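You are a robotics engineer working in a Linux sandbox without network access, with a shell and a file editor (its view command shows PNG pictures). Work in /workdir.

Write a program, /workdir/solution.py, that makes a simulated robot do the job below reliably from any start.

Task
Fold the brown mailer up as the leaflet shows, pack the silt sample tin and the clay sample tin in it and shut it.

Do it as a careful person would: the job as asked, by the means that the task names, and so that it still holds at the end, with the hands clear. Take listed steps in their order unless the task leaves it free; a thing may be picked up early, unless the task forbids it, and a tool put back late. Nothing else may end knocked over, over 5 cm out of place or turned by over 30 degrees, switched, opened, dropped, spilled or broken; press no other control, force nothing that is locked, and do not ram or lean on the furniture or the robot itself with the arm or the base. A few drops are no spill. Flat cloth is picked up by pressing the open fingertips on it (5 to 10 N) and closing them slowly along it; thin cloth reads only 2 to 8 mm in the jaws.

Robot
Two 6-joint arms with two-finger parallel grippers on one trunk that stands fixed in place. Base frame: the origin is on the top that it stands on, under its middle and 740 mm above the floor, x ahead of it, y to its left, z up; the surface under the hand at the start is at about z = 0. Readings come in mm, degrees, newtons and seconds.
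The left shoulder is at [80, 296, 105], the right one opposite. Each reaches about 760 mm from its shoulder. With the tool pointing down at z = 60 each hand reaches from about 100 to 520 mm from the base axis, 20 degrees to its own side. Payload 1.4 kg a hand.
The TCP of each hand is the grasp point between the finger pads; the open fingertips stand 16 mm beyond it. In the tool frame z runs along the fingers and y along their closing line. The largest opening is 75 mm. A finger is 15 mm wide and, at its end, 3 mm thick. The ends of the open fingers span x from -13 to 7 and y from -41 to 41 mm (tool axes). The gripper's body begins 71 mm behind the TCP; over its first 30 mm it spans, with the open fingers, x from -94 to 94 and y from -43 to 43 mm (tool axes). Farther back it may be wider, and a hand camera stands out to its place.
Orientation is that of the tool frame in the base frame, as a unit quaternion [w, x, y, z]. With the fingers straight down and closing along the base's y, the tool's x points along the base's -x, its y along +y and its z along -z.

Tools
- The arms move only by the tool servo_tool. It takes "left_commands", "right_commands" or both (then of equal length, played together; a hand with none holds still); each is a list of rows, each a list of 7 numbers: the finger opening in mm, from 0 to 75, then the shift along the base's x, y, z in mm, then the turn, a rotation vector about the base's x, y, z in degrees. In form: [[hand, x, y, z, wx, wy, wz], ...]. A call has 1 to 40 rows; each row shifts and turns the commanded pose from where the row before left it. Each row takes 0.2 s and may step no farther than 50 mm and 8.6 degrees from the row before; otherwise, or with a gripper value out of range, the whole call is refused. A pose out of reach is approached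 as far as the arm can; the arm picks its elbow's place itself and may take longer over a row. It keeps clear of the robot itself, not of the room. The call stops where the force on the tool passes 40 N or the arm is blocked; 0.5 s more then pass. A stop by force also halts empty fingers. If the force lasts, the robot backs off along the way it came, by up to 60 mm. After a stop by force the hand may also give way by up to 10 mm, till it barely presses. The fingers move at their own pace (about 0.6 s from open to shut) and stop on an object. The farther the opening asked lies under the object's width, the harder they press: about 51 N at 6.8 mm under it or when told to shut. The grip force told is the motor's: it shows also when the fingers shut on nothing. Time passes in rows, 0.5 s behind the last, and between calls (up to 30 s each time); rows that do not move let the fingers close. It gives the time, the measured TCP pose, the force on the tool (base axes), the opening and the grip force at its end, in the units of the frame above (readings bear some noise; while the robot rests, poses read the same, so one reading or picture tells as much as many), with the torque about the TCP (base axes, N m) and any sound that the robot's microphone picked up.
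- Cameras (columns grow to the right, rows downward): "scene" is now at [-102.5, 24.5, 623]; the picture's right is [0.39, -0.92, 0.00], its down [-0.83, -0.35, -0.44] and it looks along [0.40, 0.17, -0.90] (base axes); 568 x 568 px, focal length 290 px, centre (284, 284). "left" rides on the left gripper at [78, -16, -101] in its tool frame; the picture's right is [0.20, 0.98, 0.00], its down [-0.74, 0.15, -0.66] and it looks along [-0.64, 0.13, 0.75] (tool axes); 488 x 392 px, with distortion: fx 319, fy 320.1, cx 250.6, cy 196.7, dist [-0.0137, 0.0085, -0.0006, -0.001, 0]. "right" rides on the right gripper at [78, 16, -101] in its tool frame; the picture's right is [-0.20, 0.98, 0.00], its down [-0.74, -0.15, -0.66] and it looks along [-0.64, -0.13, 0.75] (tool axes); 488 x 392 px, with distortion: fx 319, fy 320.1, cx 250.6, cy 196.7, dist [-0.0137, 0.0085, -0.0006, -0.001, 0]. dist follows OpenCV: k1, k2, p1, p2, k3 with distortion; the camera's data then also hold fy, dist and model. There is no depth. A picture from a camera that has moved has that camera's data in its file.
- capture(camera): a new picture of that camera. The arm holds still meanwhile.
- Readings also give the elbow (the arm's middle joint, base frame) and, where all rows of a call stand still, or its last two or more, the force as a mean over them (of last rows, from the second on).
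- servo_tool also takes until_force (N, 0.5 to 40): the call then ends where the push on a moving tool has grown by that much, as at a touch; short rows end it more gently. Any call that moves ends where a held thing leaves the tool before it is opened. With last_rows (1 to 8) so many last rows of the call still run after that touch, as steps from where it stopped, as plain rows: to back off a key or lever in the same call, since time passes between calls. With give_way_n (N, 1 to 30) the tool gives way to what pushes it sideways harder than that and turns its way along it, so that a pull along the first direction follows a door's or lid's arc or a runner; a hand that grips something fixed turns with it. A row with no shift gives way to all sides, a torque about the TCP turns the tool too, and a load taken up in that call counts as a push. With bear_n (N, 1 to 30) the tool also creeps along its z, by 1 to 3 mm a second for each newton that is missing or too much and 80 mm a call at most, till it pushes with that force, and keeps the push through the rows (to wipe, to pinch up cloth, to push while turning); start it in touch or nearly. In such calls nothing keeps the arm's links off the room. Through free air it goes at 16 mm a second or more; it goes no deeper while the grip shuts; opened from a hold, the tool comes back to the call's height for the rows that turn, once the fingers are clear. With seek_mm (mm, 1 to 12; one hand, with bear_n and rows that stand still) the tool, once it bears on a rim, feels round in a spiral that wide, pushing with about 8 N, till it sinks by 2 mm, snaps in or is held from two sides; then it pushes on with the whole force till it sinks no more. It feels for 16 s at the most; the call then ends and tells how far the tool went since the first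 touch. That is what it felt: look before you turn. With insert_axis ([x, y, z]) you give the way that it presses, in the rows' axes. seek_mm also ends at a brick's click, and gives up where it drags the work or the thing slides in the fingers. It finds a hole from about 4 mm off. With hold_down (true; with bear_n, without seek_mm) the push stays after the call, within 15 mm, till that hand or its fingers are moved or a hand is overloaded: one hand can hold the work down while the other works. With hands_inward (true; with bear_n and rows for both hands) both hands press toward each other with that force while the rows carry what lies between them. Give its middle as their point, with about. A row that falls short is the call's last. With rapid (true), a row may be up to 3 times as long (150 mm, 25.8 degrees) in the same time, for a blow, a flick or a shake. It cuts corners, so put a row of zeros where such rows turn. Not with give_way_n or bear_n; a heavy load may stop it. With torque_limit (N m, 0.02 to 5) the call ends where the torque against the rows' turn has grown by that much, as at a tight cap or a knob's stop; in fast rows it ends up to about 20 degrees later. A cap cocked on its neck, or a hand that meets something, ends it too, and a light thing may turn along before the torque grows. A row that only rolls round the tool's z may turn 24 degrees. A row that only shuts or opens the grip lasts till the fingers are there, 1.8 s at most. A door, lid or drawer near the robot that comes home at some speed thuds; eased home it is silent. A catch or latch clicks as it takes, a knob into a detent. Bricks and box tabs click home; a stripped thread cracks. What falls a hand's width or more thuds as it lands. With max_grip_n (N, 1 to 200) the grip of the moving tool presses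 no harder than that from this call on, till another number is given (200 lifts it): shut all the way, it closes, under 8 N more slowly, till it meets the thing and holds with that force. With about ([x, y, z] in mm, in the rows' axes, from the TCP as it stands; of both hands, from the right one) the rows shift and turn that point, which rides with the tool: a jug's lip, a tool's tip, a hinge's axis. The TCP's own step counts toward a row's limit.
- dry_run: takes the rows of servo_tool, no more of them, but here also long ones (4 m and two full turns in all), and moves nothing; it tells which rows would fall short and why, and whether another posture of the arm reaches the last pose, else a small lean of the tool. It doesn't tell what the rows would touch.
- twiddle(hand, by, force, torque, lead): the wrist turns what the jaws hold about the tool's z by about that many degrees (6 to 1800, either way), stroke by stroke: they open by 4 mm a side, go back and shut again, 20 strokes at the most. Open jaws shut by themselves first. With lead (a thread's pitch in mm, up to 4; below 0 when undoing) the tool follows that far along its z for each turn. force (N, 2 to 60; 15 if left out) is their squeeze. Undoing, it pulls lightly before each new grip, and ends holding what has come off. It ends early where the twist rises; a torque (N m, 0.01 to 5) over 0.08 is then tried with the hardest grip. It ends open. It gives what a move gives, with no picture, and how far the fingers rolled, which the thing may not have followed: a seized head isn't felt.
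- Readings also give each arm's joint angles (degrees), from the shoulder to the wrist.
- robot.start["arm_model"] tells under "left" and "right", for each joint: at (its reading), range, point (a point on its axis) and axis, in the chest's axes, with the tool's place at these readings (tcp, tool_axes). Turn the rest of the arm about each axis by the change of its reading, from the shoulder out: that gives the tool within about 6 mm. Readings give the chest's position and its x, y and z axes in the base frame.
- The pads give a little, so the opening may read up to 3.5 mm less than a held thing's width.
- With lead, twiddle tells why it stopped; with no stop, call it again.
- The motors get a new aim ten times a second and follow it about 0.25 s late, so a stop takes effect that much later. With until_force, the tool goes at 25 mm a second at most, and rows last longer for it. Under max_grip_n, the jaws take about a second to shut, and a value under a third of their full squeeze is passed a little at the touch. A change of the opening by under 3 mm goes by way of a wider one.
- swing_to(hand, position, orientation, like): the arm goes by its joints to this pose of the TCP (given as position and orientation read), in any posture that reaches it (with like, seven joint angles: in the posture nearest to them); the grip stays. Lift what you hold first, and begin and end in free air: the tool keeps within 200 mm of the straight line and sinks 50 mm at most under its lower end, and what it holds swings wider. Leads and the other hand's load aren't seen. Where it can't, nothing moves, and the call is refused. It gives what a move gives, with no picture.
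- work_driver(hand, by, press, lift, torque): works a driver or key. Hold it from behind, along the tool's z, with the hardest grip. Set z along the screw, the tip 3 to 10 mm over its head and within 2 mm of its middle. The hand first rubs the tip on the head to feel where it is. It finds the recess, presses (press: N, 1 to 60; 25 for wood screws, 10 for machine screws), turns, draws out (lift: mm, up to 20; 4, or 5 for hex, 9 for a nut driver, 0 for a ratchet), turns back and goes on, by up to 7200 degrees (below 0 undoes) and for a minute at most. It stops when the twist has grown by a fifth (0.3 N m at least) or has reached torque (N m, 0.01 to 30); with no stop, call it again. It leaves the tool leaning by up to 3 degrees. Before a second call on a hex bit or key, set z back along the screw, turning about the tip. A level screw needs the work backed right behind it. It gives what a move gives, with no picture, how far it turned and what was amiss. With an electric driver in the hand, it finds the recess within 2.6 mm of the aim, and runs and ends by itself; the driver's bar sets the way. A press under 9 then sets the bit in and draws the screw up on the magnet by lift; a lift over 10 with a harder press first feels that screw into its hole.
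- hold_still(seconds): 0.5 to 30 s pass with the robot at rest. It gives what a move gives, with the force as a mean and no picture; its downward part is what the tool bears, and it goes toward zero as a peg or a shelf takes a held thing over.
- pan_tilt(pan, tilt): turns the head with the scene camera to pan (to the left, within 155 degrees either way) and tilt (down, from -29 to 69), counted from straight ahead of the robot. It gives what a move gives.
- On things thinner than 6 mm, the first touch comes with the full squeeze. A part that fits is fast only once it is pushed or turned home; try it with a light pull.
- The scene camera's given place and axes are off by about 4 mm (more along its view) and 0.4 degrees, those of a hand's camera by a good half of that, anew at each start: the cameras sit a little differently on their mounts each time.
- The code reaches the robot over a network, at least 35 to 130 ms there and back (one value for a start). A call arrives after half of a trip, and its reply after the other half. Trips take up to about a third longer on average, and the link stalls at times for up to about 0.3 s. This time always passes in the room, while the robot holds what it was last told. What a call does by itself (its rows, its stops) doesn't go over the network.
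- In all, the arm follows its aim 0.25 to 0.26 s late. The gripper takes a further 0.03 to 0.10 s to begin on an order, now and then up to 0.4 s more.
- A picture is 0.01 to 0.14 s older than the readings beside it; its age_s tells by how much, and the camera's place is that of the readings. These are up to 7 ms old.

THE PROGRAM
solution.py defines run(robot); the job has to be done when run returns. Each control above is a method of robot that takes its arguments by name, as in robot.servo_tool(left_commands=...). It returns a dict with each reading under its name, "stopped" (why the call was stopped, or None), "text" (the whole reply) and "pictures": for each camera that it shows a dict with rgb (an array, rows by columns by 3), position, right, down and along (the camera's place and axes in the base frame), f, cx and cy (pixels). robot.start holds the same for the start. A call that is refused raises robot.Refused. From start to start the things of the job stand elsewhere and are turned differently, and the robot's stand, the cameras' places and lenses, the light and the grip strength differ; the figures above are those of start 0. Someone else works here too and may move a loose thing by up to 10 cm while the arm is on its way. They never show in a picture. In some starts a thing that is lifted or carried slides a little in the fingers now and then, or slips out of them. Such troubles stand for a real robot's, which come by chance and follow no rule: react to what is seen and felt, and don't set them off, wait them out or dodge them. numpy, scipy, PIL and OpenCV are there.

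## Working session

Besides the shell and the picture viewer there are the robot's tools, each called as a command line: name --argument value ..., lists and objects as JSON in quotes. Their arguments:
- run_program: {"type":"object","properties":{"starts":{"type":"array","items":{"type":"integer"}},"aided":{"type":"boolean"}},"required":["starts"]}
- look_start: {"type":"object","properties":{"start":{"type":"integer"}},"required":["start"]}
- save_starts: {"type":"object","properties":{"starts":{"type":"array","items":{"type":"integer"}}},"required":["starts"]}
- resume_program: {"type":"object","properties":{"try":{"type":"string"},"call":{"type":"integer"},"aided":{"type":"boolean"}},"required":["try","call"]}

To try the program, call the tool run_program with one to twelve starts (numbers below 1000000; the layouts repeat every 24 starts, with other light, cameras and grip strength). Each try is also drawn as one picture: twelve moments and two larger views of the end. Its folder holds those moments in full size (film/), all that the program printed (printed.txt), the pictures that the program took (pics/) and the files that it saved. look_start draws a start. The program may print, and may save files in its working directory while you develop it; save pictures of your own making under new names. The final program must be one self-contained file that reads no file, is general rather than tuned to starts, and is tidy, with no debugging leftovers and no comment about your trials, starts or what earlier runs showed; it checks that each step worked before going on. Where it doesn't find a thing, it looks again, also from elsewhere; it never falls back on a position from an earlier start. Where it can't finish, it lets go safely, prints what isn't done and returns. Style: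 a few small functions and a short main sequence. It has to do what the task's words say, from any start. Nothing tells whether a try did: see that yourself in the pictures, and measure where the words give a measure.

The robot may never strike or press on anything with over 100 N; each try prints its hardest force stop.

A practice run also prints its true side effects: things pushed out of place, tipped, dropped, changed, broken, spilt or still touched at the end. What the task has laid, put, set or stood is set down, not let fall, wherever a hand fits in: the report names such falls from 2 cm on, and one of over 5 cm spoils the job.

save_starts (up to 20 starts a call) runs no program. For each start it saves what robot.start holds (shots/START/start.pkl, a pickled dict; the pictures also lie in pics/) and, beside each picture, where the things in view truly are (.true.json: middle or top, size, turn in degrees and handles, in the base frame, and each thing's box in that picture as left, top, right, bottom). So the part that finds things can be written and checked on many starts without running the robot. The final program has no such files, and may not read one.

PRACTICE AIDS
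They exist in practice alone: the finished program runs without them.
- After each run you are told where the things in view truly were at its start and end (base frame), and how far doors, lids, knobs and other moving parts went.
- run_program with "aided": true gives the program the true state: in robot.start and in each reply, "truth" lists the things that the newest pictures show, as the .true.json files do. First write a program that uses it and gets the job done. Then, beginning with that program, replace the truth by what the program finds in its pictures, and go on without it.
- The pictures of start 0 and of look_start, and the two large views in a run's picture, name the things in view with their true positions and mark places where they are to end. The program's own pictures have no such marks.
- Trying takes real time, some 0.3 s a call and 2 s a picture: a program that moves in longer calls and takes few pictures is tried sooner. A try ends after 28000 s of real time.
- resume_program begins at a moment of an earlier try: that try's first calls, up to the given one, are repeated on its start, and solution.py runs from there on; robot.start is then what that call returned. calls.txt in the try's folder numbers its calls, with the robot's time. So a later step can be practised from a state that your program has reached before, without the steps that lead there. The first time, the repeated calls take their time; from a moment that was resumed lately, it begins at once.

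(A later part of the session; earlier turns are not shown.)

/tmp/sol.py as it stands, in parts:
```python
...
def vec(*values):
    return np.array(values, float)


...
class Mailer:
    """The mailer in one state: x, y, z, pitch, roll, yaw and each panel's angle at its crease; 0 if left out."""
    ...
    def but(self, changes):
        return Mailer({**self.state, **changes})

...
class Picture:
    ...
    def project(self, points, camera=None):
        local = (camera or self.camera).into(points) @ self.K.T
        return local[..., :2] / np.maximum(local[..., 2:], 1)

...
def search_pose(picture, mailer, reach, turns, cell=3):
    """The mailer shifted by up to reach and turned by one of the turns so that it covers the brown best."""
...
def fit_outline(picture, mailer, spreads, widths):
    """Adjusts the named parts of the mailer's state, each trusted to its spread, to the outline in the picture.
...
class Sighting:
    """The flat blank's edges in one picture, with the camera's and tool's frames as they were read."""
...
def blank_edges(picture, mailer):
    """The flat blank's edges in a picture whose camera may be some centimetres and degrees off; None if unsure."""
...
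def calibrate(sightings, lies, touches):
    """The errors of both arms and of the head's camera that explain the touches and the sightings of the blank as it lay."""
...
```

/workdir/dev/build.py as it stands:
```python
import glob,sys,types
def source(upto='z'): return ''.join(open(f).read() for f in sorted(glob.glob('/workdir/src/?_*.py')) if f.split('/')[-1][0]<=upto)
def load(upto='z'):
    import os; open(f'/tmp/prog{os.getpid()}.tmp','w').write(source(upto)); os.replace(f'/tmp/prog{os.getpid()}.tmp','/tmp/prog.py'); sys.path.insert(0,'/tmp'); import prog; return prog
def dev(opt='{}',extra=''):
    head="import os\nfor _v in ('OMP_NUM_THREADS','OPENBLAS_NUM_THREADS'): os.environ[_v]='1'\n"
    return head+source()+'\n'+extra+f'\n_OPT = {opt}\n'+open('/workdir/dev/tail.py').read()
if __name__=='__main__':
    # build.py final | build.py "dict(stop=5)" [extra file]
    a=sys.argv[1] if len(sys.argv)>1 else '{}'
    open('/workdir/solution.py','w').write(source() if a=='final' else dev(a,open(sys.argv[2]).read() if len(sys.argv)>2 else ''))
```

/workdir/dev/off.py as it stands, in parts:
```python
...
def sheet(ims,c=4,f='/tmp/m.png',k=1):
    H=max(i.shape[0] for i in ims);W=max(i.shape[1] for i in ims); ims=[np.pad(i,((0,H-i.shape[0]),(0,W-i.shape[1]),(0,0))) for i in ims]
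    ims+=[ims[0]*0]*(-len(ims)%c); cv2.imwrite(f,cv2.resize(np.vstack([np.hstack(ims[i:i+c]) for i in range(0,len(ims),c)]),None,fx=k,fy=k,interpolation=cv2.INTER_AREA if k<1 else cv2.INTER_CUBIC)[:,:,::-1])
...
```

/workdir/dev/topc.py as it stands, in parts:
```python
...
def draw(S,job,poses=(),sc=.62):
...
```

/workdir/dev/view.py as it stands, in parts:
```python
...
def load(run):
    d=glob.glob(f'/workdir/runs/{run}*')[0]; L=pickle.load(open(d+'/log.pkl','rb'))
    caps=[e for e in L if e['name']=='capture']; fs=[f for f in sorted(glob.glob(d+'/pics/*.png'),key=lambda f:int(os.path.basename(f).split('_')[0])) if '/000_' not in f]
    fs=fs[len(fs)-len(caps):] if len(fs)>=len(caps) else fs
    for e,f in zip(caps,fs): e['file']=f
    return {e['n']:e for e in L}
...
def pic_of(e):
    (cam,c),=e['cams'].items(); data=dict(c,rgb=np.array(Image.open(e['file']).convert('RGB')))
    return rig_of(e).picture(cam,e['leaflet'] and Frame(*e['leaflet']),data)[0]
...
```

```bash
cd /workdir; cat src/c_vision.py; cat dev/view.py
```

```text
# ---------------------------------------------------------------- pictures

class Picture:
    """A white-balanced, undistorted picture, its camera's frame and which of its pixels show more than the robot."""

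    def __init__(self, data):
        self.K = np.array([(data['f'], 0, data['cx']), (0, data.get('fy', data['f']), data['cy']), (0, 0, 1)])
        self.camera = Frame(vec(*data['position']), np.column_stack([data[k] for k in ('right', 'down', 'along')]))
        rgb = data['rgb'].astype(np.float32)
        if 'dist' in data:
            rgb = cv2.undistort(rgb, self.K, np.array(data['dist']))
        smooth = cv2.blur(rgb, (5, 5)).reshape(-1, 3)
        pale = smooth[smooth.max(1) < 252]
        pale = pale[pale[:, 2] >= np.percentile(pale[:, 2], 90)]
        self.rgb = rgb = cv2.GaussianBlur(rgb, (0, 0), .7) / np.median(pale, 0)
        self.warmth = rgb[..., 0] - rgb[..., 2]
        self.brown = np.clip((self.warmth / (rgb.sum(2) + .15) - .075) * 25, -1, 1)
        self.clear = cv2.erode((rgb.sum(2) > 0).astype(np.float32), np.ones((5, 5)), borderValue=0)

    def project(self, points, camera=None):
        local = (camera or self.camera).into(points) @ self.K.T
        return local[..., :2] / np.maximum(local[..., 2:], 1)

    def rays(self, pixels):
        rays = np.insert(pixels, 2, 1, axis=-1) @ (self.camera.R @ np.linalg.inv(self.K)).T
        return rays / norm(rays)[..., None]

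    def on_plane(self, pixels, z):
        rays = self.rays(pixels)
        return self.camera.p + rays * (z - self.camera.p[2]) / np.minimum(rays[..., 2:], -1e-3)

    @staticmethod
    def sample(layer, pixels):
        return map_coordinates(layer, [pixels[..., 1], pixels[..., 0]], order=1)

    def hide(self, balls, leaflet=None, step=4):
        """Marks what lies behind these balls or on the leaflet as not seen."""
        height, width = self.clear.shape
        rays = self.rays(np.dstack(np.meshgrid(np.arange(1.5, width, step), np.arange(1.5, height, step))))
        offsets = balls[:, :3] - self.camera.p
        apart = norm(offsets) > balls[:, 3] + 15
        hidden = (rays @ offsets[apart].T > np.sqrt(norm(offsets[apart]) ** 2 - balls[apart, 3] ** 2)).any(2)
        if leaflet:
            sheet = leaflet @ SHEET
            eye, towards = sheet.into(self.camera.p), rays @ sheet.R
            depth = -eye[2] / np.where(np.abs(towards[..., 2]) < 1e-6, 1e-6, towards[..., 2])
            spot = eye + towards * depth[..., None]
            hidden |= (depth > 0) & (np.abs(spot[..., 0]) < 205) & (np.abs(spot[..., 1] - 150) < 148)
        self.clear *= cv2.resize((~hidden).astype(np.float32), (width, height), interpolation=cv2.INTER_NEAREST)


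def silhouette(shape, faces):
    """Fills panels given as the pixels of their two faces."""
    mask = np.zeros(shape, np.uint8)
    for corners in faces:
        cv2.fillConvexPoly(mask, cv2.convexHull(np.round(corners.reshape(-1, 2) * 8).astype(np.int32)), 1, shift=3)
    return mask.astype(np.float32)


def covered(picture, mailer):
    return silhouette(picture.clear.shape, [picture.project(s) for s in mailer.solids()])


def agreement(picture, mailer):
    """How many more pixels within the mailer's silhouette are brown than not, and how many are seen."""
    seen = covered(picture, mailer) * picture.clear
    return (seen * picture.brown).sum(), seen.sum()


def search_pose(picture, mailer, reach, turns, cell=3):
    """The mailer shifted by up to reach and turned by one of the turns so that it covers the brown best."""
    size, pad = 300 // cell, reach // cell
    steps = np.arange(-size - pad, size + pad + 1) * cell
    ground = mailer.frame.p * [1, 1, 0] + np.dstack([*np.meshgrid(steps, steps), np.full((len(steps),) * 2, CARD)])
    evidence = picture.sample(picture.brown * picture.clear, picture.project(ground))
    best = None
    for turn in turns:
        shadows = [picture.on_plane(picture.project(s), CARD) - mailer.frame.p
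                   for s in mailer.but({'yaw': mailer['yaw'] + turn}).solids()]
        inside = silhouette((2 * size + 1,) * 2, [s[..., :2] / cell + size for s in shadows])
        template = 1.7 * inside - .7 * cv2.dilate(inside, np.ones((15, 15)))
        _, score, _, (i, j) = cv2.minMaxLoc(cv2.matchTemplate(evidence, template, cv2.TM_CCORR))
        if best is None or score > best[0]:
            best = score, {'x': mailer['x'] + (i - pad) * cell, 'y': mailer['y'] + (j - pad) * cell,
                           'yaw': wrap(mailer['yaw'] + turn)}
    return mailer.but(best[1])


def search_angle(picture, mailer, name, angles):
    """The mailer with this panel at the angle that agrees best; a tie goes to the angle that was expected."""
    tried = [mailer.but({name: angle}) for angle in (mailer[name], *angles)]
    return max(tried, key=lambda m: agreement(picture, m)[0] - .3 * abs(m[name] - mailer[name]))


@dataclass
class Edges:
    """Points of the blank's outline, and the places and directions in which a picture shows them."""
    points: np.ndarray
    panels: np.ndarray
    pixels: np.ndarray
    normals: np.ndarray
    expected: int

    def misses(self, picture, mailer, camera=None):
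        return ((picture.project(mailer.place(self.points, self.panels), camera) - self.pixels) * self.normals).sum(1)


def outline_samples(picture, mailer):
    """The edge points on the silhouette: their numbers, places in the blank, pixels and outward normals."""
    under, over, ahead = (mailer.place(EDGE_POINT + d, EDGE_PANEL) for d in (0, Z * CARD, EDGE_ALONG))
    raised = under[:, 2] > 10
    under, over, ahead = map(picture.project, (under, over, ahead))
    normals = (ahead - under) @ [(0, 1), (-1, 0)] / (norm(ahead - under)[:, None] + 1e-9)
    mask = covered(picture, mailer)
    middle, beside = (under + over) / 2, normals * (2.5 + norm(over - under)[:, None] / 2)
    sides = picture.sample(mask, middle - beside) - picture.sample(mask, middle + beside)
    normals *= np.sign(sides)[:, None]
    # Near the table a cut edge lies in shade, so there the brown ends with the face that is turned to the camera.
    facing = np.array([frame.into(picture.camera.p)[2] > 0 for frame in mailer.panels.values()])[EDGE_PANEL]
    top = np.where(raised, ((over - under) * normals).sum(1) > 0, facing)[:, None]
    outer = np.abs(sides) > .7
    return EDGE_PANEL[outer], (EDGE_POINT + top * Z * CARD)[outer], np.where(top, over, under)[outer], normals[outer]


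def match_edges(picture, mailer, width):
    """Looks across the silhouette's outline, by width pixels each way, for the step from brown to not brown."""
    panels, points, pixels, normals = outline_samples(picture, mailer)
    steps = np.arange(-width - 1, width + 1.1, .5)
    across = pixels[:, None] + normals[:, None] * steps[:, None]
    in_view = picture.sample(picture.clear, across).min(1) > .5
    warmth = picture.sample(picture.warmth, across)
    drop = warmth[:, :-4] - warmth[:, 4:]
    row, k = np.arange(len(drop)), drop[:, 1:-1].argmax(1) + 1
    before, peak, after = drop[row, k - 1], drop[row, k], drop[row, k + 1]
    offset = steps[k + 2] + .5 * np.clip(.5 * (before - after) / np.minimum(before - 2 * peak + after, -1e-6), -1, 1)
    pixels = pixels + normals * offset[:, None]
    beyond = 2 + CARD * picture.K[0, 0] / norm(mailer.frame.p - picture.camera.p)
    found = in_view & (peak > .03) & (picture.sample(picture.brown, pixels + normals * beyond) < 0)
    found &= picture.sample(picture.brown, pixels - normals * 2.5) > 0
    return Edges(points[found], panels[found], pixels[found], normals[found], in_view.sum())


def fit_outline(picture, mailer, spreads, widths):
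    """Adjusts the named parts of the mailer's state, each trusted to its spread, to the outline in the picture.

    Gives the mailer, its edges and the share of the outline in view that was found where it should be."""
    def varied(x):
        return mailer.but({name: mailer[name] + spread * k for (name, spread), k in zip(spreads.items(), x)})

    def costs(x):
        misses = edges.misses(picture, varied(x)) / scale
        tamed = 2 * np.sqrt(1 + misses ** 2) - 2 if width > 4 else np.log1p(misses ** 2)
        return np.r_[scale * np.sign(misses) * np.sqrt(tamed), x]
    x = np.zeros(len(spreads))
    for width in widths:
        edges, scale = match_edges(picture, varied(x), width), max(.6, width / 6)
        x = least_squares(costs, x, max_nfev=12).x
    fitted = varied(x)
    return fitted, edges, (np.abs(edges.misses(picture, fitted)) < 1.5).sum() / max(edges.expected, 30)


def find_leaflet(pictures, mailer=None):
    """The leaflet's frame, from its three by three drawings with white between them; None if it is not seen."""
    def spots(columns, rows):
        return SHEET.out(np.array([(a, b, 0.) for a in columns for b in rows]))
    drawn, blank = spots((-150, -110, -20, 20, 110, 150), (58, 138, 218)), spots((-66, 66), (58, 138, 218))
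    blank = np.r_[blank, spots((-130, 0, 130), (8, 270)), spots((-165, -35, 95), (168,)), spots((-200, 200), (58, 138))]
    points, weights = np.r_[drawn, blank], np.r_[[1] * len(drawn), [-1] * len(blank)]
    inks = []
    for picture in pictures:
        seen = picture.clear * (1 - covered(picture, mailer) if mailer else 1)
        inks.append(cv2.GaussianBlur(np.clip(picture.warmth / (picture.rgb.sum(2) + .15) / .04 - 1, -1, 1) * seen, (0, 0), 1.5))

    def best(middle, shifts, turns):
        feet = middle + np.array([(a, b, 0) for a in shifts for b in shifts])
        found = []
        for turn in turns:
            R = rot(Z, turn)
            places = feet[:, None] + points @ R.T
            scores = np.mean([picture.sample(ink, picture.project(places)) for picture, ink in zip(pictures, inks)], 0) @ weights
            scores[(feet - pictures[0].camera.p) @ R[:, 1] < 0] = 0
            found.append((scores.max(), turn, feet[scores.argmax()]))
        return max(found, key=lambda f: f[0])
    _, turn, foot = best(vec(100, 0, 0), np.arange(-540, 541, 15), range(0, 360, 6))
    score, turn, foot = best(foot, np.arange(-18, 19, 3), turn + np.arange(-6, 7))
    return Frame(foot, rot(Z, turn)) if score > (12 if mailer else 15) else None


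def find_tins(picture):
    """The feet of the tins in view. From above, a tin is a pale disc with dark lettering that stands out from its shade."""
    light = np.log(picture.rgb.min(2).clip(0) + .1)
    tops = np.dstack([*np.mgrid[-300:700:3, -750:750:3], np.full((334, 500), TIN_HEIGHT)])
    pixels, radius = picture.project(tops), np.hypot(*np.mgrid[-30:31:3, -30:31:3])
    text, label, rim, shade = (np.float32(ring / ring.sum()) for ring in (
        radius < 11, np.abs(radius - 16) < 3, np.abs(radius - 22) < 2, np.abs(radius - 26) < 3))
    likeness = np.pad(np.max([cv2.matchTemplate(picture.sample(light, pixels), template, cv2.TM_CCOEFF_NORMED)
                              for template in (label - shade, 2 * label - text - rim)], 0), 10)
    peaks = (likeness == cv2.dilate(likeness, np.ones((13, 13)))) & (likeness > .2)
    peaks &= cv2.blur(picture.sample(picture.clear, pixels), (11, 11)) > .7
    peaks &= picture.camera.p[2] - TIN_HEIGHT > .45 * norm(tops - picture.camera.p)
    shifts = np.array([(a, b, 0) for a in range(-6, 7) for b in range(-6, 7)])
    spokes = heading(np.arange(0, 360, 15))[:, None] * np.arange(27)[:, None]
    found = []
    for top in tops[peaks][np.argsort(-likeness[peaks])[:30]]:
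        polar = picture.sample(light, picture.project(top + shifts[:, None, None] + spokes))
        roundness = np.tanh((polar[..., 16:24] - polar[..., 19:27]) / .1).mean(1).max(1)
        best = roundness.argmax()
        if roundness[best] > .6 and polar[best, :, 14:20].max(1).mean() - polar[best, :, :11].mean() > .05:
            found.append((roundness[best], (top + shifts[best]) * [1., 1, 0]))
    return [foot for _, foot in sorted(found, key=lambda f: -f[0])]


# ---------------------------------------------------------------- calibration

@dataclass
class Sighting:
    """The flat blank's edges in one picture, with the camera's and tool's frames as they were read."""
    camera: str
    picture: Picture
    camera_read: Frame
    tool_read: Frame
    edges: Edges
    lie: int


def true_camera(camera, camera_read, tool_read, errors):
    if camera not in SIDE:
        return camera_read @ nudged(errors[camera])
    mount = tool_read.inverse() @ camera_read
    return true_tool(camera, tool_read, errors[camera]) @ mount @ nudged(errors[camera][15:])


def blank_edges(picture, mailer):
    """The flat blank's edges in a picture whose camera may be some centimetres and degrees off; None if unsure."""
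    mailer = search_pose(picture, mailer, 48, range(-8, 9, 2))
    free = {'x': 30, 'y': 30, 'z': 20, 'pitch': 6, 'roll': 6, 'yaw': 6}
    fitted, edges, share = fit_outline(picture, mailer, free, (18, 12, 8, 5, 3, 3))
    good = np.abs(edges.misses(picture, fitted)) < 1.5
    if share > .6 and good.sum() > 40:
        return Edges(edges.points[good], edges.panels[good], edges.pixels[good], edges.normals[good], edges.expected)


def calibrate(sightings, lies, touches):
    """The errors of both arms and of the head's camera that explain the touches and the sightings of the blank as it lay."""
    def unpack(x):
        errors = {hand: ARM_ERROR_MEAN + ARM_ERROR_SPREAD * part for hand, part in zip(SIDE, x[:42].reshape(2, -1))}
        errors['scene'] = HEAD_ERROR_SPREAD * x[42:48]
        return errors, [lie.but({k: lie[k] + 10 * d for k, d in zip(('x', 'y', 'yaw'), part)})
                        for lie, part in zip(lies, x[48:].reshape(-1, 3))]

    def view_misses(x):
        errors, blanks = unpack(x)
        return [s.edges.misses(s.picture, blanks[s.lie], true_camera(s.camera, s.camera_read, s.tool_read, errors))
                / np.sqrt(len(s.edges.pixels)) for s in sightings]

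    def touch_misses(x):
        errors = unpack(x)[0]
        return [(true_tool(hand, reading, errors[hand]).out(TIP)[2] - height) / 2 for hand, reading, height in touches]
    x = np.zeros(48 + 3 * len(lies))
    while True:
        x = least_squares(lambda x: np.concatenate([x / 2.5, touch_misses(x), *view_misses(x)]), x, ftol=1e-3).x
        rms = [norm(misses) for misses in view_misses(x)]
        if max(rms) < 3:
            return unpack(x)
        del sightings[int(np.argmax(rms))]


from off import *
from PIL import Image
import os
def load(run):
    d=glob.glob(f'/workdir/runs/{run}*')[0]; L=pickle.load(open(d+'/log.pkl','rb'))
    caps=[e for e in L if e['name']=='capture']; fs=[f for f in sorted(glob.glob(d+'/pics/*.png'),key=lambda f:int(os.path.basename(f).split('_')[0])) if '/000_' not in f]
    fs=fs[len(fs)-len(caps):] if len(fs)>=len(caps) else fs
    for e,f in zip(caps,fs): e['file']=f
    return {e['n']:e for e in L}
def rig_of(e):
    r=object.__new__(Rig); r.reading=e['state']; r.errors=e['errors']; r.sent={h:Frame(*f) for h,f in e['sent'].items()}; r.gap={h:r.opening(h) for h in SIDE}; return r
def pic_of(e):
    (cam,c),=e['cams'].items(); data=dict(c,rgb=np.array(Image.open(e['file']).convert('RGB')))
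    return rig_of(e).picture(cam,e['leaflet'] and Frame(*e['leaflet']),data)[0]
def job_of(e):
    j=object.__new__(Job); j.rig=rig_of(e); j.span=dict.fromkeys(SIDE,505); j.mailer=Mailer(e['mailer']); j.leaflet=e['leaflet'] and Frame(*e['leaflet']); j.tins=list(e['tins'].values() if isinstance(e['tins'],dict) else e['tins']); j.picture=lambda c:pic_of(e); j.random=np.random.default_rng(0); return j
def crop(im,pic,m,r=110):
    c=pic.project(m.frame.out(vec(0,30,40))).astype(int); c=np.clip(c,r,np.array(im.shape[1::-1])-r); return im[c[1]-r:c[1]+r,c[0]-r:c[0]+r]
if __name__=='__main__':
    L=load(sys.argv[1]); ims=[]; plain='-p' in sys.argv
    for n in [int(a) for a in sys.argv[2:] if a[0]!='-']:
        e=L[n]; pic=pic_of(e); m=Mailer((L.get(n+1) or e)['mailer'])
        im=np.array(Image.open(e['file']).convert('RGB')) if plain else draw(pic,match_edges(pic,m,2),m)
        ims.append(cv2.resize(crop(im,pic,m),None,fx=2,fy=2,interpolation=cv2.INTER_CUBIC) if 'scene' in e['cams'] else im)
    sheet(ims,min(3,len(ims)))
```

```bash
cd /workdir; for s in 99 105 118; do echo "== $s"; grep -E "tins" runs/091_start$s/trace.txt | head -18 | cut -c1-170; done; cat runs/091_start109/trace.txt | head -20 | cut -c1-200
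```

```text
== 99
0   tins [  85. -147.    0.] true [[77.0, -143.0, 12.0], [155.0, 450.0, 12.0]] note_tins<survey<persist
12   tins [  85. -151.    0.] true [[77.0, -143.0, 12.0], [155.0, 450.0, 12.0]] note_tins<survey<persist
12   tins [  86. -146.    0.] true [[77.0, -143.0, 12.0], [155.0, 450.0, 12.0]] note_tins<survey<persist
12   tins [  86. -148.    0.] true [[77.0, -143.0, 12.0], [155.0, 450.0, 12.0]] note_tins<survey<persist
85 == 2 moving the tins aside
86   tins [  82. -145.    0.] true [[77.0, -143.0, 12.0], [155.0, 450.0, 12.0]] note_tins<search_tins<clear_ta
89   tins true [[77.0, -143.0, 12.0], [155.0, 450.0, 12.0]] note_tins<search_tins<clear_ta
94   tins true [[77.0, -143.0, 12.0], [155.0, 450.0, 12.0]] note_tins<search_tins<clear_ta
99   tins true [[77.0, -143.0, 12.0], [155.0, 450.0, 12.0]] note_tins<search_tins<clear_ta
104   tins true [[77.0, -143.0, 12.0], [155.0, 450.0, 12.0]] note_tins<search_tins<clear_ta
109   tins true [[77.0, -143.0, 12.0], [155.0, 450.0, 12.0]] note_tins<search_tins<clear_ta
114   tins true [[77.0, -143.0, 12.0], [155.0, 450.0, 12.0]] note_tins<search_tins<clear_ta
119   tins true [[77.0, -143.0, 12.0], [155.0, 450.0, 12.0]] note_tins<search_tins<clear_ta
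124   tins true [[77.0, -143.0, 12.0], [155.0, 450.0, 12.0]] note_tins<search_tins<clear_ta
126 TROUBLE Trouble('a sample tin is not seen') ['clear_table:1269', 'search_tins:1192']  @132,124,99
128   tins [  82. -145.    0.] true [[77.0, -143.0, 12.0], [155.0, 450.0, 12.0]] note_tins<search_tins<clear_ta
131   tins true [[77.0, -143.0, 12.0], [155.0, 450.0, 12.0]] note_tins<search_tins<clear_ta
136   tins true [[77.0, -143.0, 12.0], [155.0, 450.0, 12.0]] note_tins<search_tins<clear_ta
== 105
0   tins [ 60. -83.   0.] true [[54.0, -87.0, 12.0], [170.0, 471.0, 12.0]] note_tins<survey<persist
12   tins [ 59. -89.   0.] true [[54.0, -87.0, 12.0], [170.0, 471.0, 12.0]] note_tins<survey<persist
12   tins [ 58. -81.   0.] true [[54.0, -87.0, 12.0], [170.0, 471.0, 12.0]] note_tins<survey<persist
12   tins [ 61. -85.   0.] true [[54.0, -87.0, 12.0], [170.0, 471.0, 12.0]] note_tins<survey<persist
86 == 2 moving the tins aside
87   tins [ 54. -86.   0.] true [[54.0, -87.0, 12.0], [170.0, 471.0, 12.0]] note_tins<search_tins<clear_ta
90   tins true [[54.0, -87.0, 12.0], [170.0, 471.0, 12.0]] note_tins<search_tins<clear_ta
95   tins [ 53. -85.   0.] true [[54.0, -87.0, 12.0], [170.0, 471.0, 12.0]] note_tins<search_tins<clear_ta
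100   tins true [[54.0, -87.0, 12.0], [170.0, 471.0, 12.0]] note_tins<search_tins<clear_ta
105   tins true [[54.0, -87.0, 12.0], [170.0, 471.0, 12.0]] note_tins<search_tins<clear_ta
110   tins true [[54.0, -87.0, 12.0], [170.0, 471.0, 12.0]] note_tins<search_tins<clear_ta
115   tins true [[54.0, -87.0, 12.0], [170.0, 471.0, 12.0]] note_tins<search_tins<clear_ta
120   tins true [[54.0, -87.0, 12.0], [170.0, 471.0, 12.0]] note_tins<search_tins<clear_ta
125   tins true [[54.0, -87.0, 12.0], [170.0, 471.0, 12.0]] note_tins<search_tins<clear_ta
127 TROUBLE Trouble('a sample tin is not seen') ['clear_table:1269', 'search_tins:1192']  @153,145,99
129   tins [ 54. -86.   0.] true [[54.0, -87.0, 12.0], [170.0, 471.0, 12.0]] note_tins<search_tins<clear_ta
132   tins true [[54.0, -87.0, 12.0], [170.0, 471.0, 12.0]] note_tins<search_tins<clear_ta
137   tins [ 51. -86.   0.] true [[54.0, -87.0, 12.0], [170.0, 471.0, 12.0]] note_tins<search_tins<clear_ta
== 118
0   tins [137. -68.   0.] true [[132.0, -67.0, 12.0], [582.0, -493.0, 12.0]] note_tins<survey<persist
12   tins [137. -69.   0.] true [[132.0, -67.0, 12.0], [582.0, -493.0, 12.0]] note_tins<survey<persist
12   tins [136. -65.   0.] true [[132.0, -67.0, 12.0], [582.0, -493.0, 12.0]] note_tins<survey<persist
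12   tins [137. -67.   0.] true [[132.0, -67.0, 12.0], [582.0, -493.0, 12.0]] note_tins<survey<persist
76 == 2 moving the tins aside
77   tins [131. -66.   0.] true [[132.0, -67.0, 12.0], [582.0, -493.0, 12.0]] note_tins<search_tins<clear_ta
80   tins true [[132.0, -67.0, 12.0], [582.0, -493.0, 12.0]] note_tins<search_tins<clear_ta
85   tins true [[132.0, -67.0, 12.0], [582.0, -493.0, 12.0]] note_tins<search_tins<clear_ta
90   tins true [[132.0, -67.0, 12.0], [582.0, -493.0, 12.0]] note_tins<search_tins<clear_ta
95   tins true [[132.0, -67.0, 12.0], [582.0, -493.0, 12.0]] note_tins<search_tins<clear_ta
100   tins true [[132.0, -67.0, 12.0], [582.0, -493.0, 12.0]] note_tins<search_tins<clear_ta
105   tins true [[132.0, -67.0, 12.0], [582.0, -493.0, 12.0]] note_tins<search_tins<clear_ta
110   tins true [[132.0, -67.0, 12.0], [582.0, -493.0, 12.0]] note_tins<search_tins<clear_ta
115   tins true [[132.0, -67.0, 12.0], [582.0, -493.0, 12.0]] note_tins<search_tins<clear_ta
115 TROUBLE Trouble('a sample tin is not seen') ['clear_table:1269', 'search_tins:1192']  @232,-369,-23
120   tins [131. -66.   0.] true [[132.0, -67.0, 12.0], [582.0, -493.0, 12.0]] note_tins<search_tins<clear_ta
123   tins true [[132.0, -67.0, 12.0], [582.0, -493.0, 12.0]] note_tins<search_tins<clear_ta
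128   tins true [[132.0, -67.0, 12.0], [582.0, -493.0, 12.0]] note_tins<search_tins<clear_ta
0 == 0 finding the blank
0   leaflet (array([-274.3, -339.3,    0. ]), 83) true [None, None, None]
0   tins [ 86. 119.   0.] [  50. -485.    0.] true [[51.0, -484.0, 12.0], [84.0, 113.0, 12.0]] note_tins<survey<persist
12   leaflet None true [None, None, None]
12   tins [ 86. 120.   0.] [  50. -484.    0.] true [[51.0, -484.0, 12.0], [84.0, 113.0, 12.0]] note_tins<survey<persist
12   tins [ 82. 114.   0.] true [[51.0, -484.0, 12.0], [84.0, 113.0, 12.0]] note_tins<survey<persist
12   tins [ 83. 117.   0.] [  48. -487.    0.] true [[51.0, -484.0, 12.0], [84.0, 113.0, 12.0]] note_tins<survey<persist
12 == done 0 clock 12 cpu 5  @139,-136,72
12 == 1 learning the arms
13 TROUBLE Trouble('the mailer is not made out') ['learn_errors:1147', '_g:2096', 'look:983']  @139,-136,72
15 TROUBLE Trouble('the mailer is not made out') ['learn_errors:1147', '_g:2096', 'look:983']  @139,-136,72
17 TROUBLE Trouble('the mailer is not made out') ['learn_errors:1147', '_g:2096', 'look:983']  @139,-136,72
19 TROUBLE Trouble('the mailer is not made out') ['learn_errors:1147', '_g:2096', 'look:983']  @139,-136,72
20 FAILED Trouble(Trouble('the mailer is not made out')) ['persist:2027']
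```

```bash
cd /workdir/dev; cat > tt.py <<'E'
from view import *
L=load('091_start99'); ims=[]
for n in [n for n in L if L[n]['name']=='capture' and (n<=12 or 86<=n<=124)]:
    e=L[n]; pic=pic_of(e); im=np.array(Image.open(e['file']).convert('RGB')).copy()
    p=pic.project(vec(155,450,23)).astype(int); cv2.circle(im,tuple(int(x) for x in p),30,(255,0,0),1)
    im[pic.clear<.5]=im[pic.clear<.5]*.6; cv2.putText(im,str(n),(5,20),0,.7,(255,255,0),2)
    ims.append(cv2.resize(im,(440,380)))
sheet(ims,4)
E
python3 tt.py; cat off.py
```

```text
import sys,pickle,json,time,glob; sys.path.insert(0,'/workdir/dev')
import build; P=build.load(); from prog import *
import cam as C, kin
np.set_printoptions(precision=1,suppress=True,linewidth=200)
def six(j): return np.delete(np.array(j,float),2)
def reading(st,h): return Frame(vec(*st[h+'_position']),kin.q2R(st[h+'_orientation']))
E0={'left':ARM_ERROR_MEAN*1.,'right':ARM_ERROR_MEAN*1.,'scene':np.zeros(6)}
def balls(r,errors=E0):
    B=[]
    for h in SIDE:
        t=true_tool(h,reading(r,h),errors[h]); B.append(np.c_[ball_centres(h,posture(h,t.p,t.R)[0],r[h+'_finger_gap']),BALL_RADIUS*1.1+4])
    return np.r_[B[0],B[1],STAND]
def picture(e,errors=E0,leaf=None):
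    pic=Picture(e['c']); n=pic.camera; t=reading(e['state'],e['cam']) if e['cam']!='scene' else None
    pic.camera=true_camera(e['cam'],n,t,errors); pic.hide(balls(e['state'],errors),leaf); return pic,n,t
def draw(pic,e=None,m=None):
    im=np.clip(pic.rgb*200,0,255).astype(np.uint8); im[pic.clear<.5]//=2
    if m:
        for s in m.solids(): cv2.polylines(im,[np.round(pic.project(s[1])*8).astype(np.int32)],True,(0,200,255),1,cv2.LINE_AA,3)
    if e:
        for p in e.pixels: cv2.circle(im,(int(p[0]+.5),int(p[1]+.5)),1,(0,255,0),-1)
    return im
def sheet(ims,c=4,f='/tmp/m.png',k=1):
    H=max(i.shape[0] for i in ims);W=max(i.shape[1] for i in ims); ims=[np.pad(i,((0,H-i.shape[0]),(0,W-i.shape[1]),(0,0))) for i in ims]
    ims+=[ims[0]*0]*(-len(ims)%c); cv2.imwrite(f,cv2.resize(np.vstack([np.hstack(ims[i:i+c]) for i in range(0,len(ims),c)]),None,fx=k,fy=k,interpolation=cv2.INTER_AREA if k<1 else cv2.INTER_CUBIC)[:,:,::-1])
NAMES={'front wall':'front','back wall':'back','lid':'lid','tuck flap':'flap'}
for h in SIDE: NAMES.update({f'{h} front ear':f'{h} front ear',f'{h} back ear':f'{h} back ear',f'{h} lid wing':f'{h} wing',f'{h} outer wall':f'{h} wall',f'{h} wall top':f'{h} rim',f'{h} inner wall':f'{h} lining'})
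def true_mailer(known):
    t=known['brown mailer']; return Mailer(dict(x=t['centre'][0],y=t['centre'][1],yaw=t['yaw'],**{NAMES[k]:v['now'] for k,v in known.items() if k in NAMES}))
```

View /tmp/m.png

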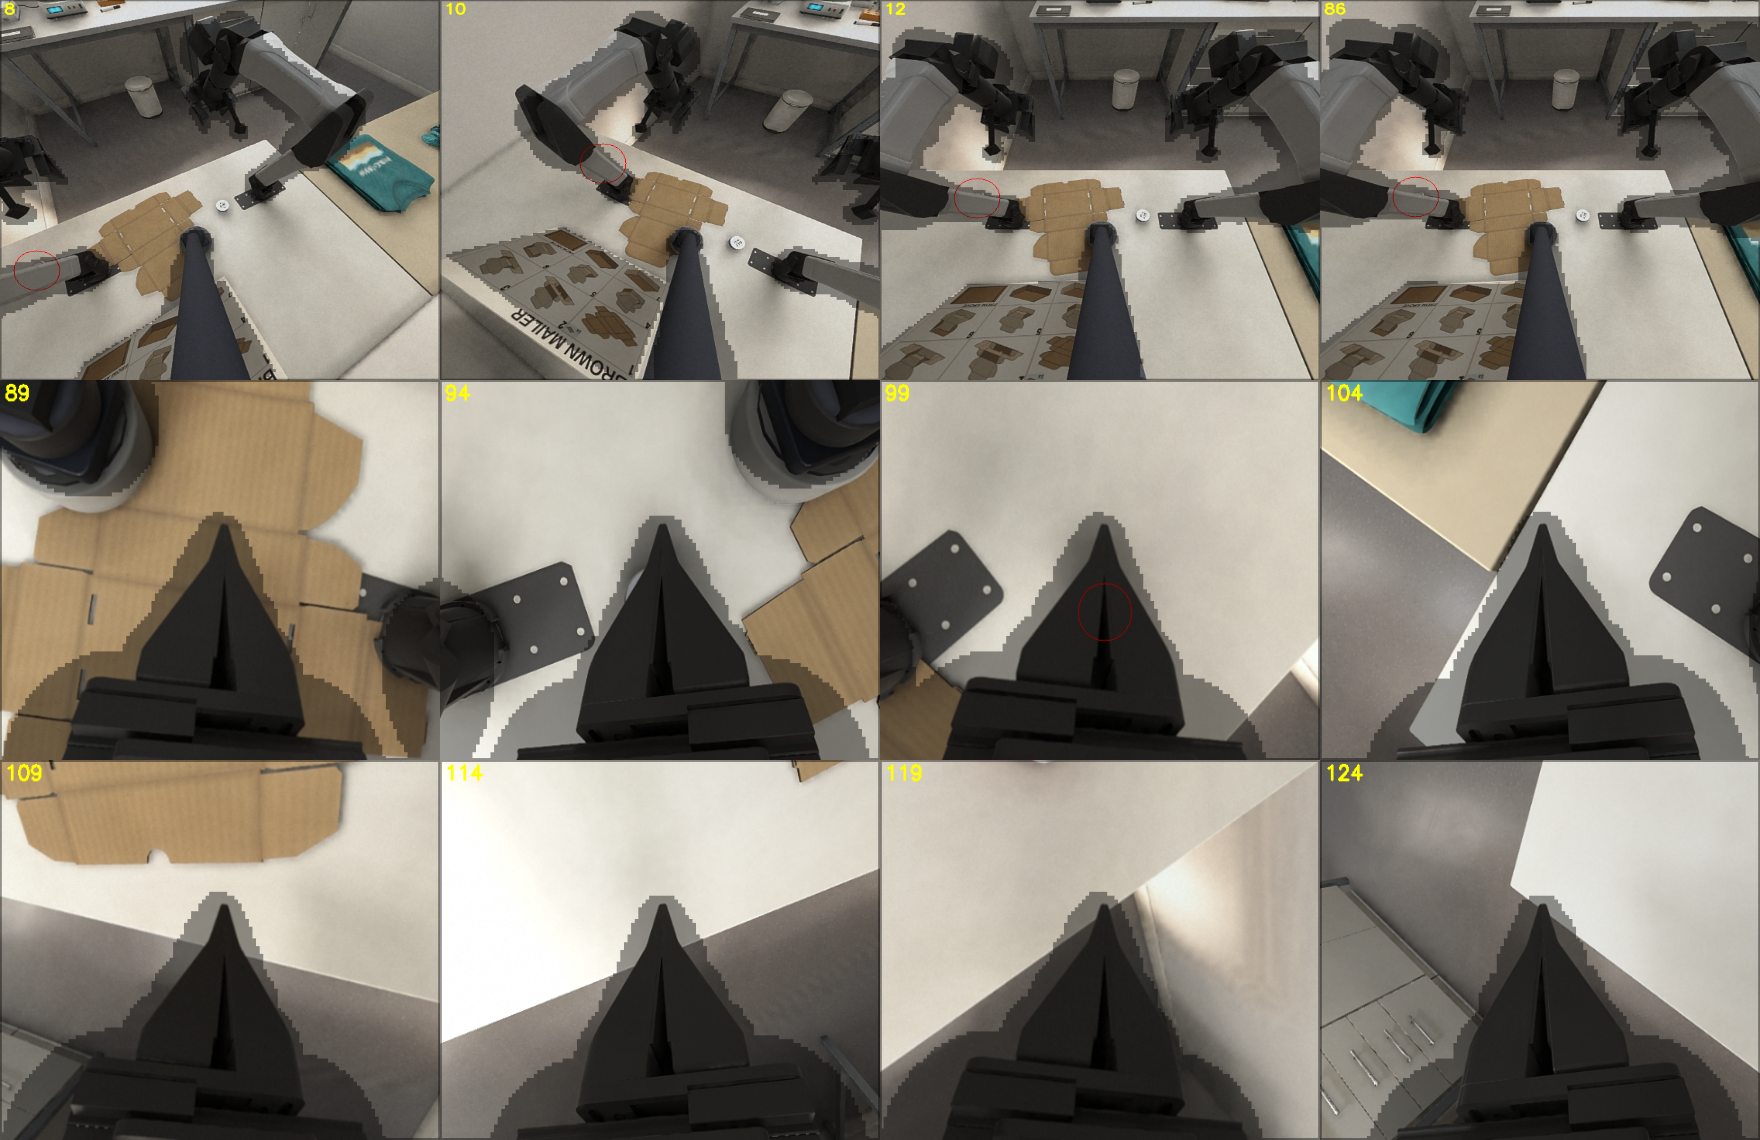

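```bash
cd /workdir/dev; cat > tt.py <<'E'
from view import *
L=load('091_start109'); ims=[]
for n in [n for n in L if L[n]['name']=='capture' and n<=13]:
    e=L[n]; pic=pic_of(e)
    m=search_pose(pic, Mailer({'x':150}),450,range(0,360,6)); m2,ed,sh=fit_outline(pic,m,{'x':20,'y':20,'yaw':10},(6,4,3,2))
    print(n,m.pose,m2.pose,sh,len(ed.pixels),ed.expected, e['mailer'] and Mailer(e['mailer']).pose, e['leaflet'] and e['leaflet'][0])
    ims.append(draw(pic,ed,m2))
sheet(ims,2)
E
python3 tt.py
```

```text
8 [ 138. -132.   72.] [ 136.7 -136.1   71.6] 0.44274809160305345 246 262 None [-179. -351.    0.]
10 [ 135. -138.   72.] [ 139.3 -136.    72.3] 0.6769911504424779 177 226 None [-179. -351.    0.]
12 [ 138. -135.   72.] [ 134.  -138.9   71.6] 0.46747967479674796 232 246 None [-179. -351.    0.]
13 [ 138. -135.   72.] [ 134.  -138.8   71.6] 0.4634146341463415 235 246 [ 139.3 -136.    72.3] [-179. -351.    0.]
```

View /tmp/m.png

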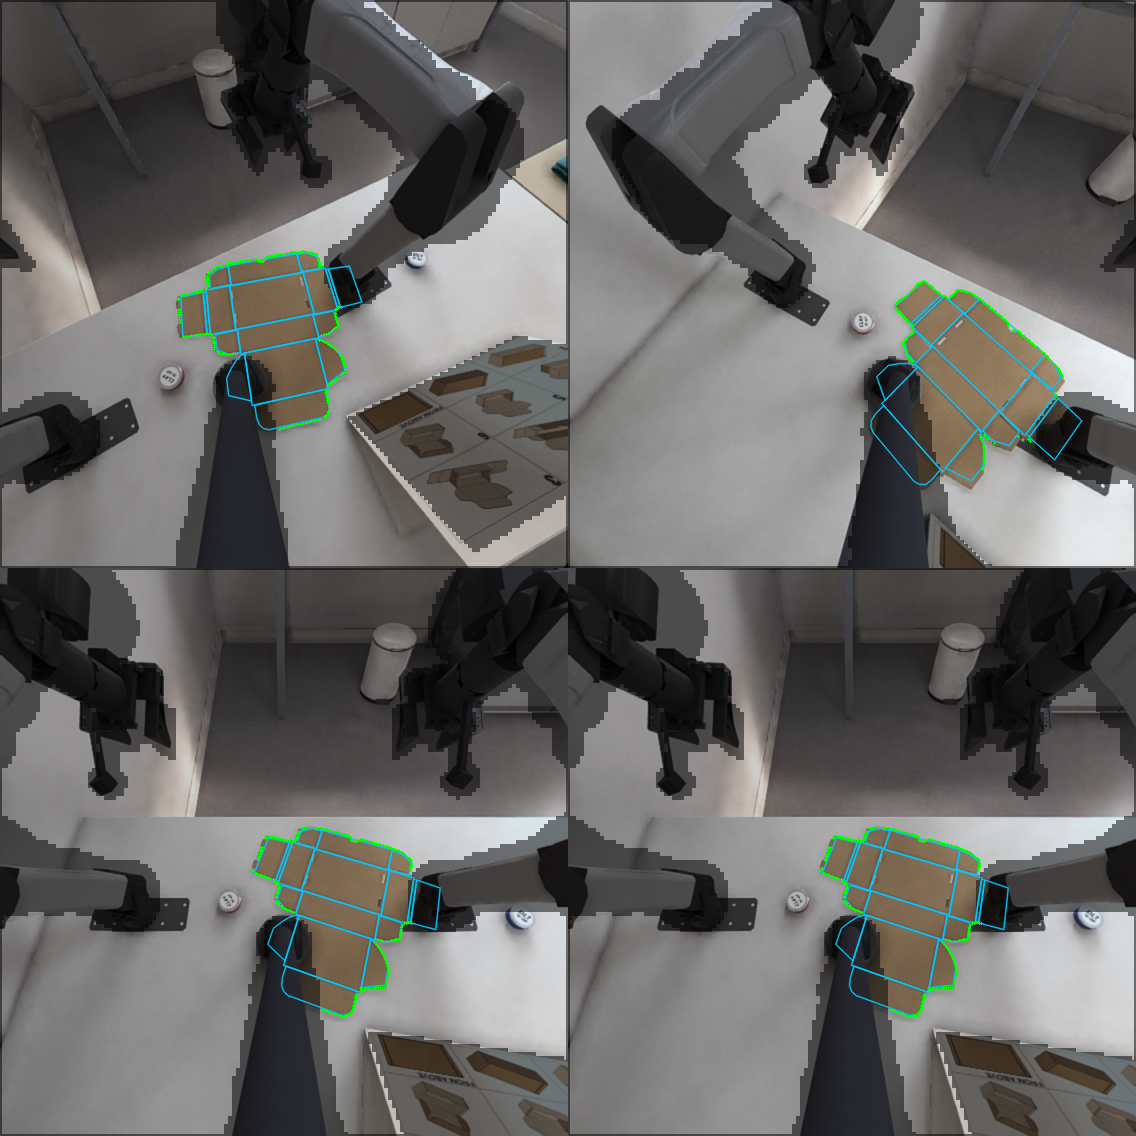

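```bash
cd /workdir/dev; cat > tt.py <<'E'
from view import *
L=load('091_start109'); ims=[]; Ss=[]
for n in [n for n in L if L[n]['name']=='capture' and n<=12]:
    e=L[n]; pic=pic_of(e)
    m=search_pose(pic, Mailer({'x':150}),450,range(0,360,6)); m2,ed,sh=fit_outline(pic,m,{'x':20,'y':20,'z':10,'yaw':10},(6,4,3,2))
    print(n,m2.pose,m2['z'],sh,len(ed.pixels),ed.expected)
    m2=m2.but({'z':0}); ed=blank_edges(pic,m2); s=Sighting('scene',pic,pic.camera,False,ed,0); Ss.append(s)
    er,l=calibrate([s],[m2],[]); print(er['scene'],l[0].pose)
er,l=calibrate(Ss,[m2],[]); print(er['scene'],l[0].pose)
for r in sorted(glob.glob('/workdir/runs/091_*')+glob.glob('/workdir/runs/087_*')):
    L=pickle.load(open(r+'/log.pkl','rb')); print(r[-12:],L[-1]['errors']['scene'])
E
python3 tt.py
```

```text
8 [ 134.7 -131.7   71.8] 14.086284790350561 0.9538461538461539 258 260
[-0.   1.5  8.3 -0.3  0.1 -0. ] [ 135.  -132.5   71.9]
10 [ 129.1 -135.6   71.8] 16.683627511307183 0.9642857142857143 220 224
[ 0.   1.8  9.5 -0.2 -0.2  0.1] [ 130.1 -134.6   71.9]
12 [ 131.7 -133.3   71.7] 14.746917663842162 0.9558232931726908 246 249
[-0.   1.6  8.5 -0.3 -0.1  0. ] [ 132.6 -133.3   71.9]
[ 1.9  1.4 14.2 -0.   0.1 -0.1] [ 136.6 -137.    71.9]
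/087_start72 [ 0.3  2.1 -0.3 -0.3  0.1 -0.2]
/087_start73 [ 1.1  2.   6.1 -0.4  0.3 -0. ]
/087_start74 [ 0.6 -0.3  9.3  0.1 -0.  -0. ]
/087_start76 [ 0.7  1.8  4.  -0.4  0.2  0. ]
/087_start77 [0. 0. 0. 0. 0. 0.]
/087_start79 [-0.6  2.1  1.9 -0.4 -0.1  0.1]
/087_start85 [ 0.7  0.6  8.4 -0.   0.1  0.2]
/087_start88 [ 1.7  4.   1.7 -0.6  0.4 -0. ]
/087_start91 [-1.  -1.6  6.2  0.4 -0.2 -0. ]
/087_start92 [-0.4  1.   1.1 -0.1  0.1  0.3]
/087_start93 [0. 0. 0. 0. 0. 0.]
/087_start94 [0. 0. 0. 0. 0. 0.]
091_start100 [ 0.6  0.8  0.6 -0.1  0.1  0.2]
091_start101 [ 0.6  0.6 -3.3  0.   0.2 -0.1]
091_start103 [-1.   2.4  3.5 -0.4 -0.2  0.1]
091_start104 [-0.1  0.8  9.4 -0.1  0.1  0.2]
091_start105 [ 0.4  2.  -1.7 -0.4  0.1  0.1]
091_start109 [0. 0. 0. 0. 0. 0.]
091_start115 [-0.3  0.3 15.6 -0.  -0.  -0.1]
091_start117 [ 0.9  1.4  6.4 -0.3  0.   0.3]
091_start118 [ 0.2  2.1 -0.1 -0.4  0.  -0.2]
/091_start97 [-0.6  1.2 -0.5 -0.2 -0.1  0.2]
/091_start98 [ 0.4  0.7  7.9 -0.1  0.  -0. ]
/091_start99 [-0.5  2.1  7.3 -0.4 -0.  -0.1]
```

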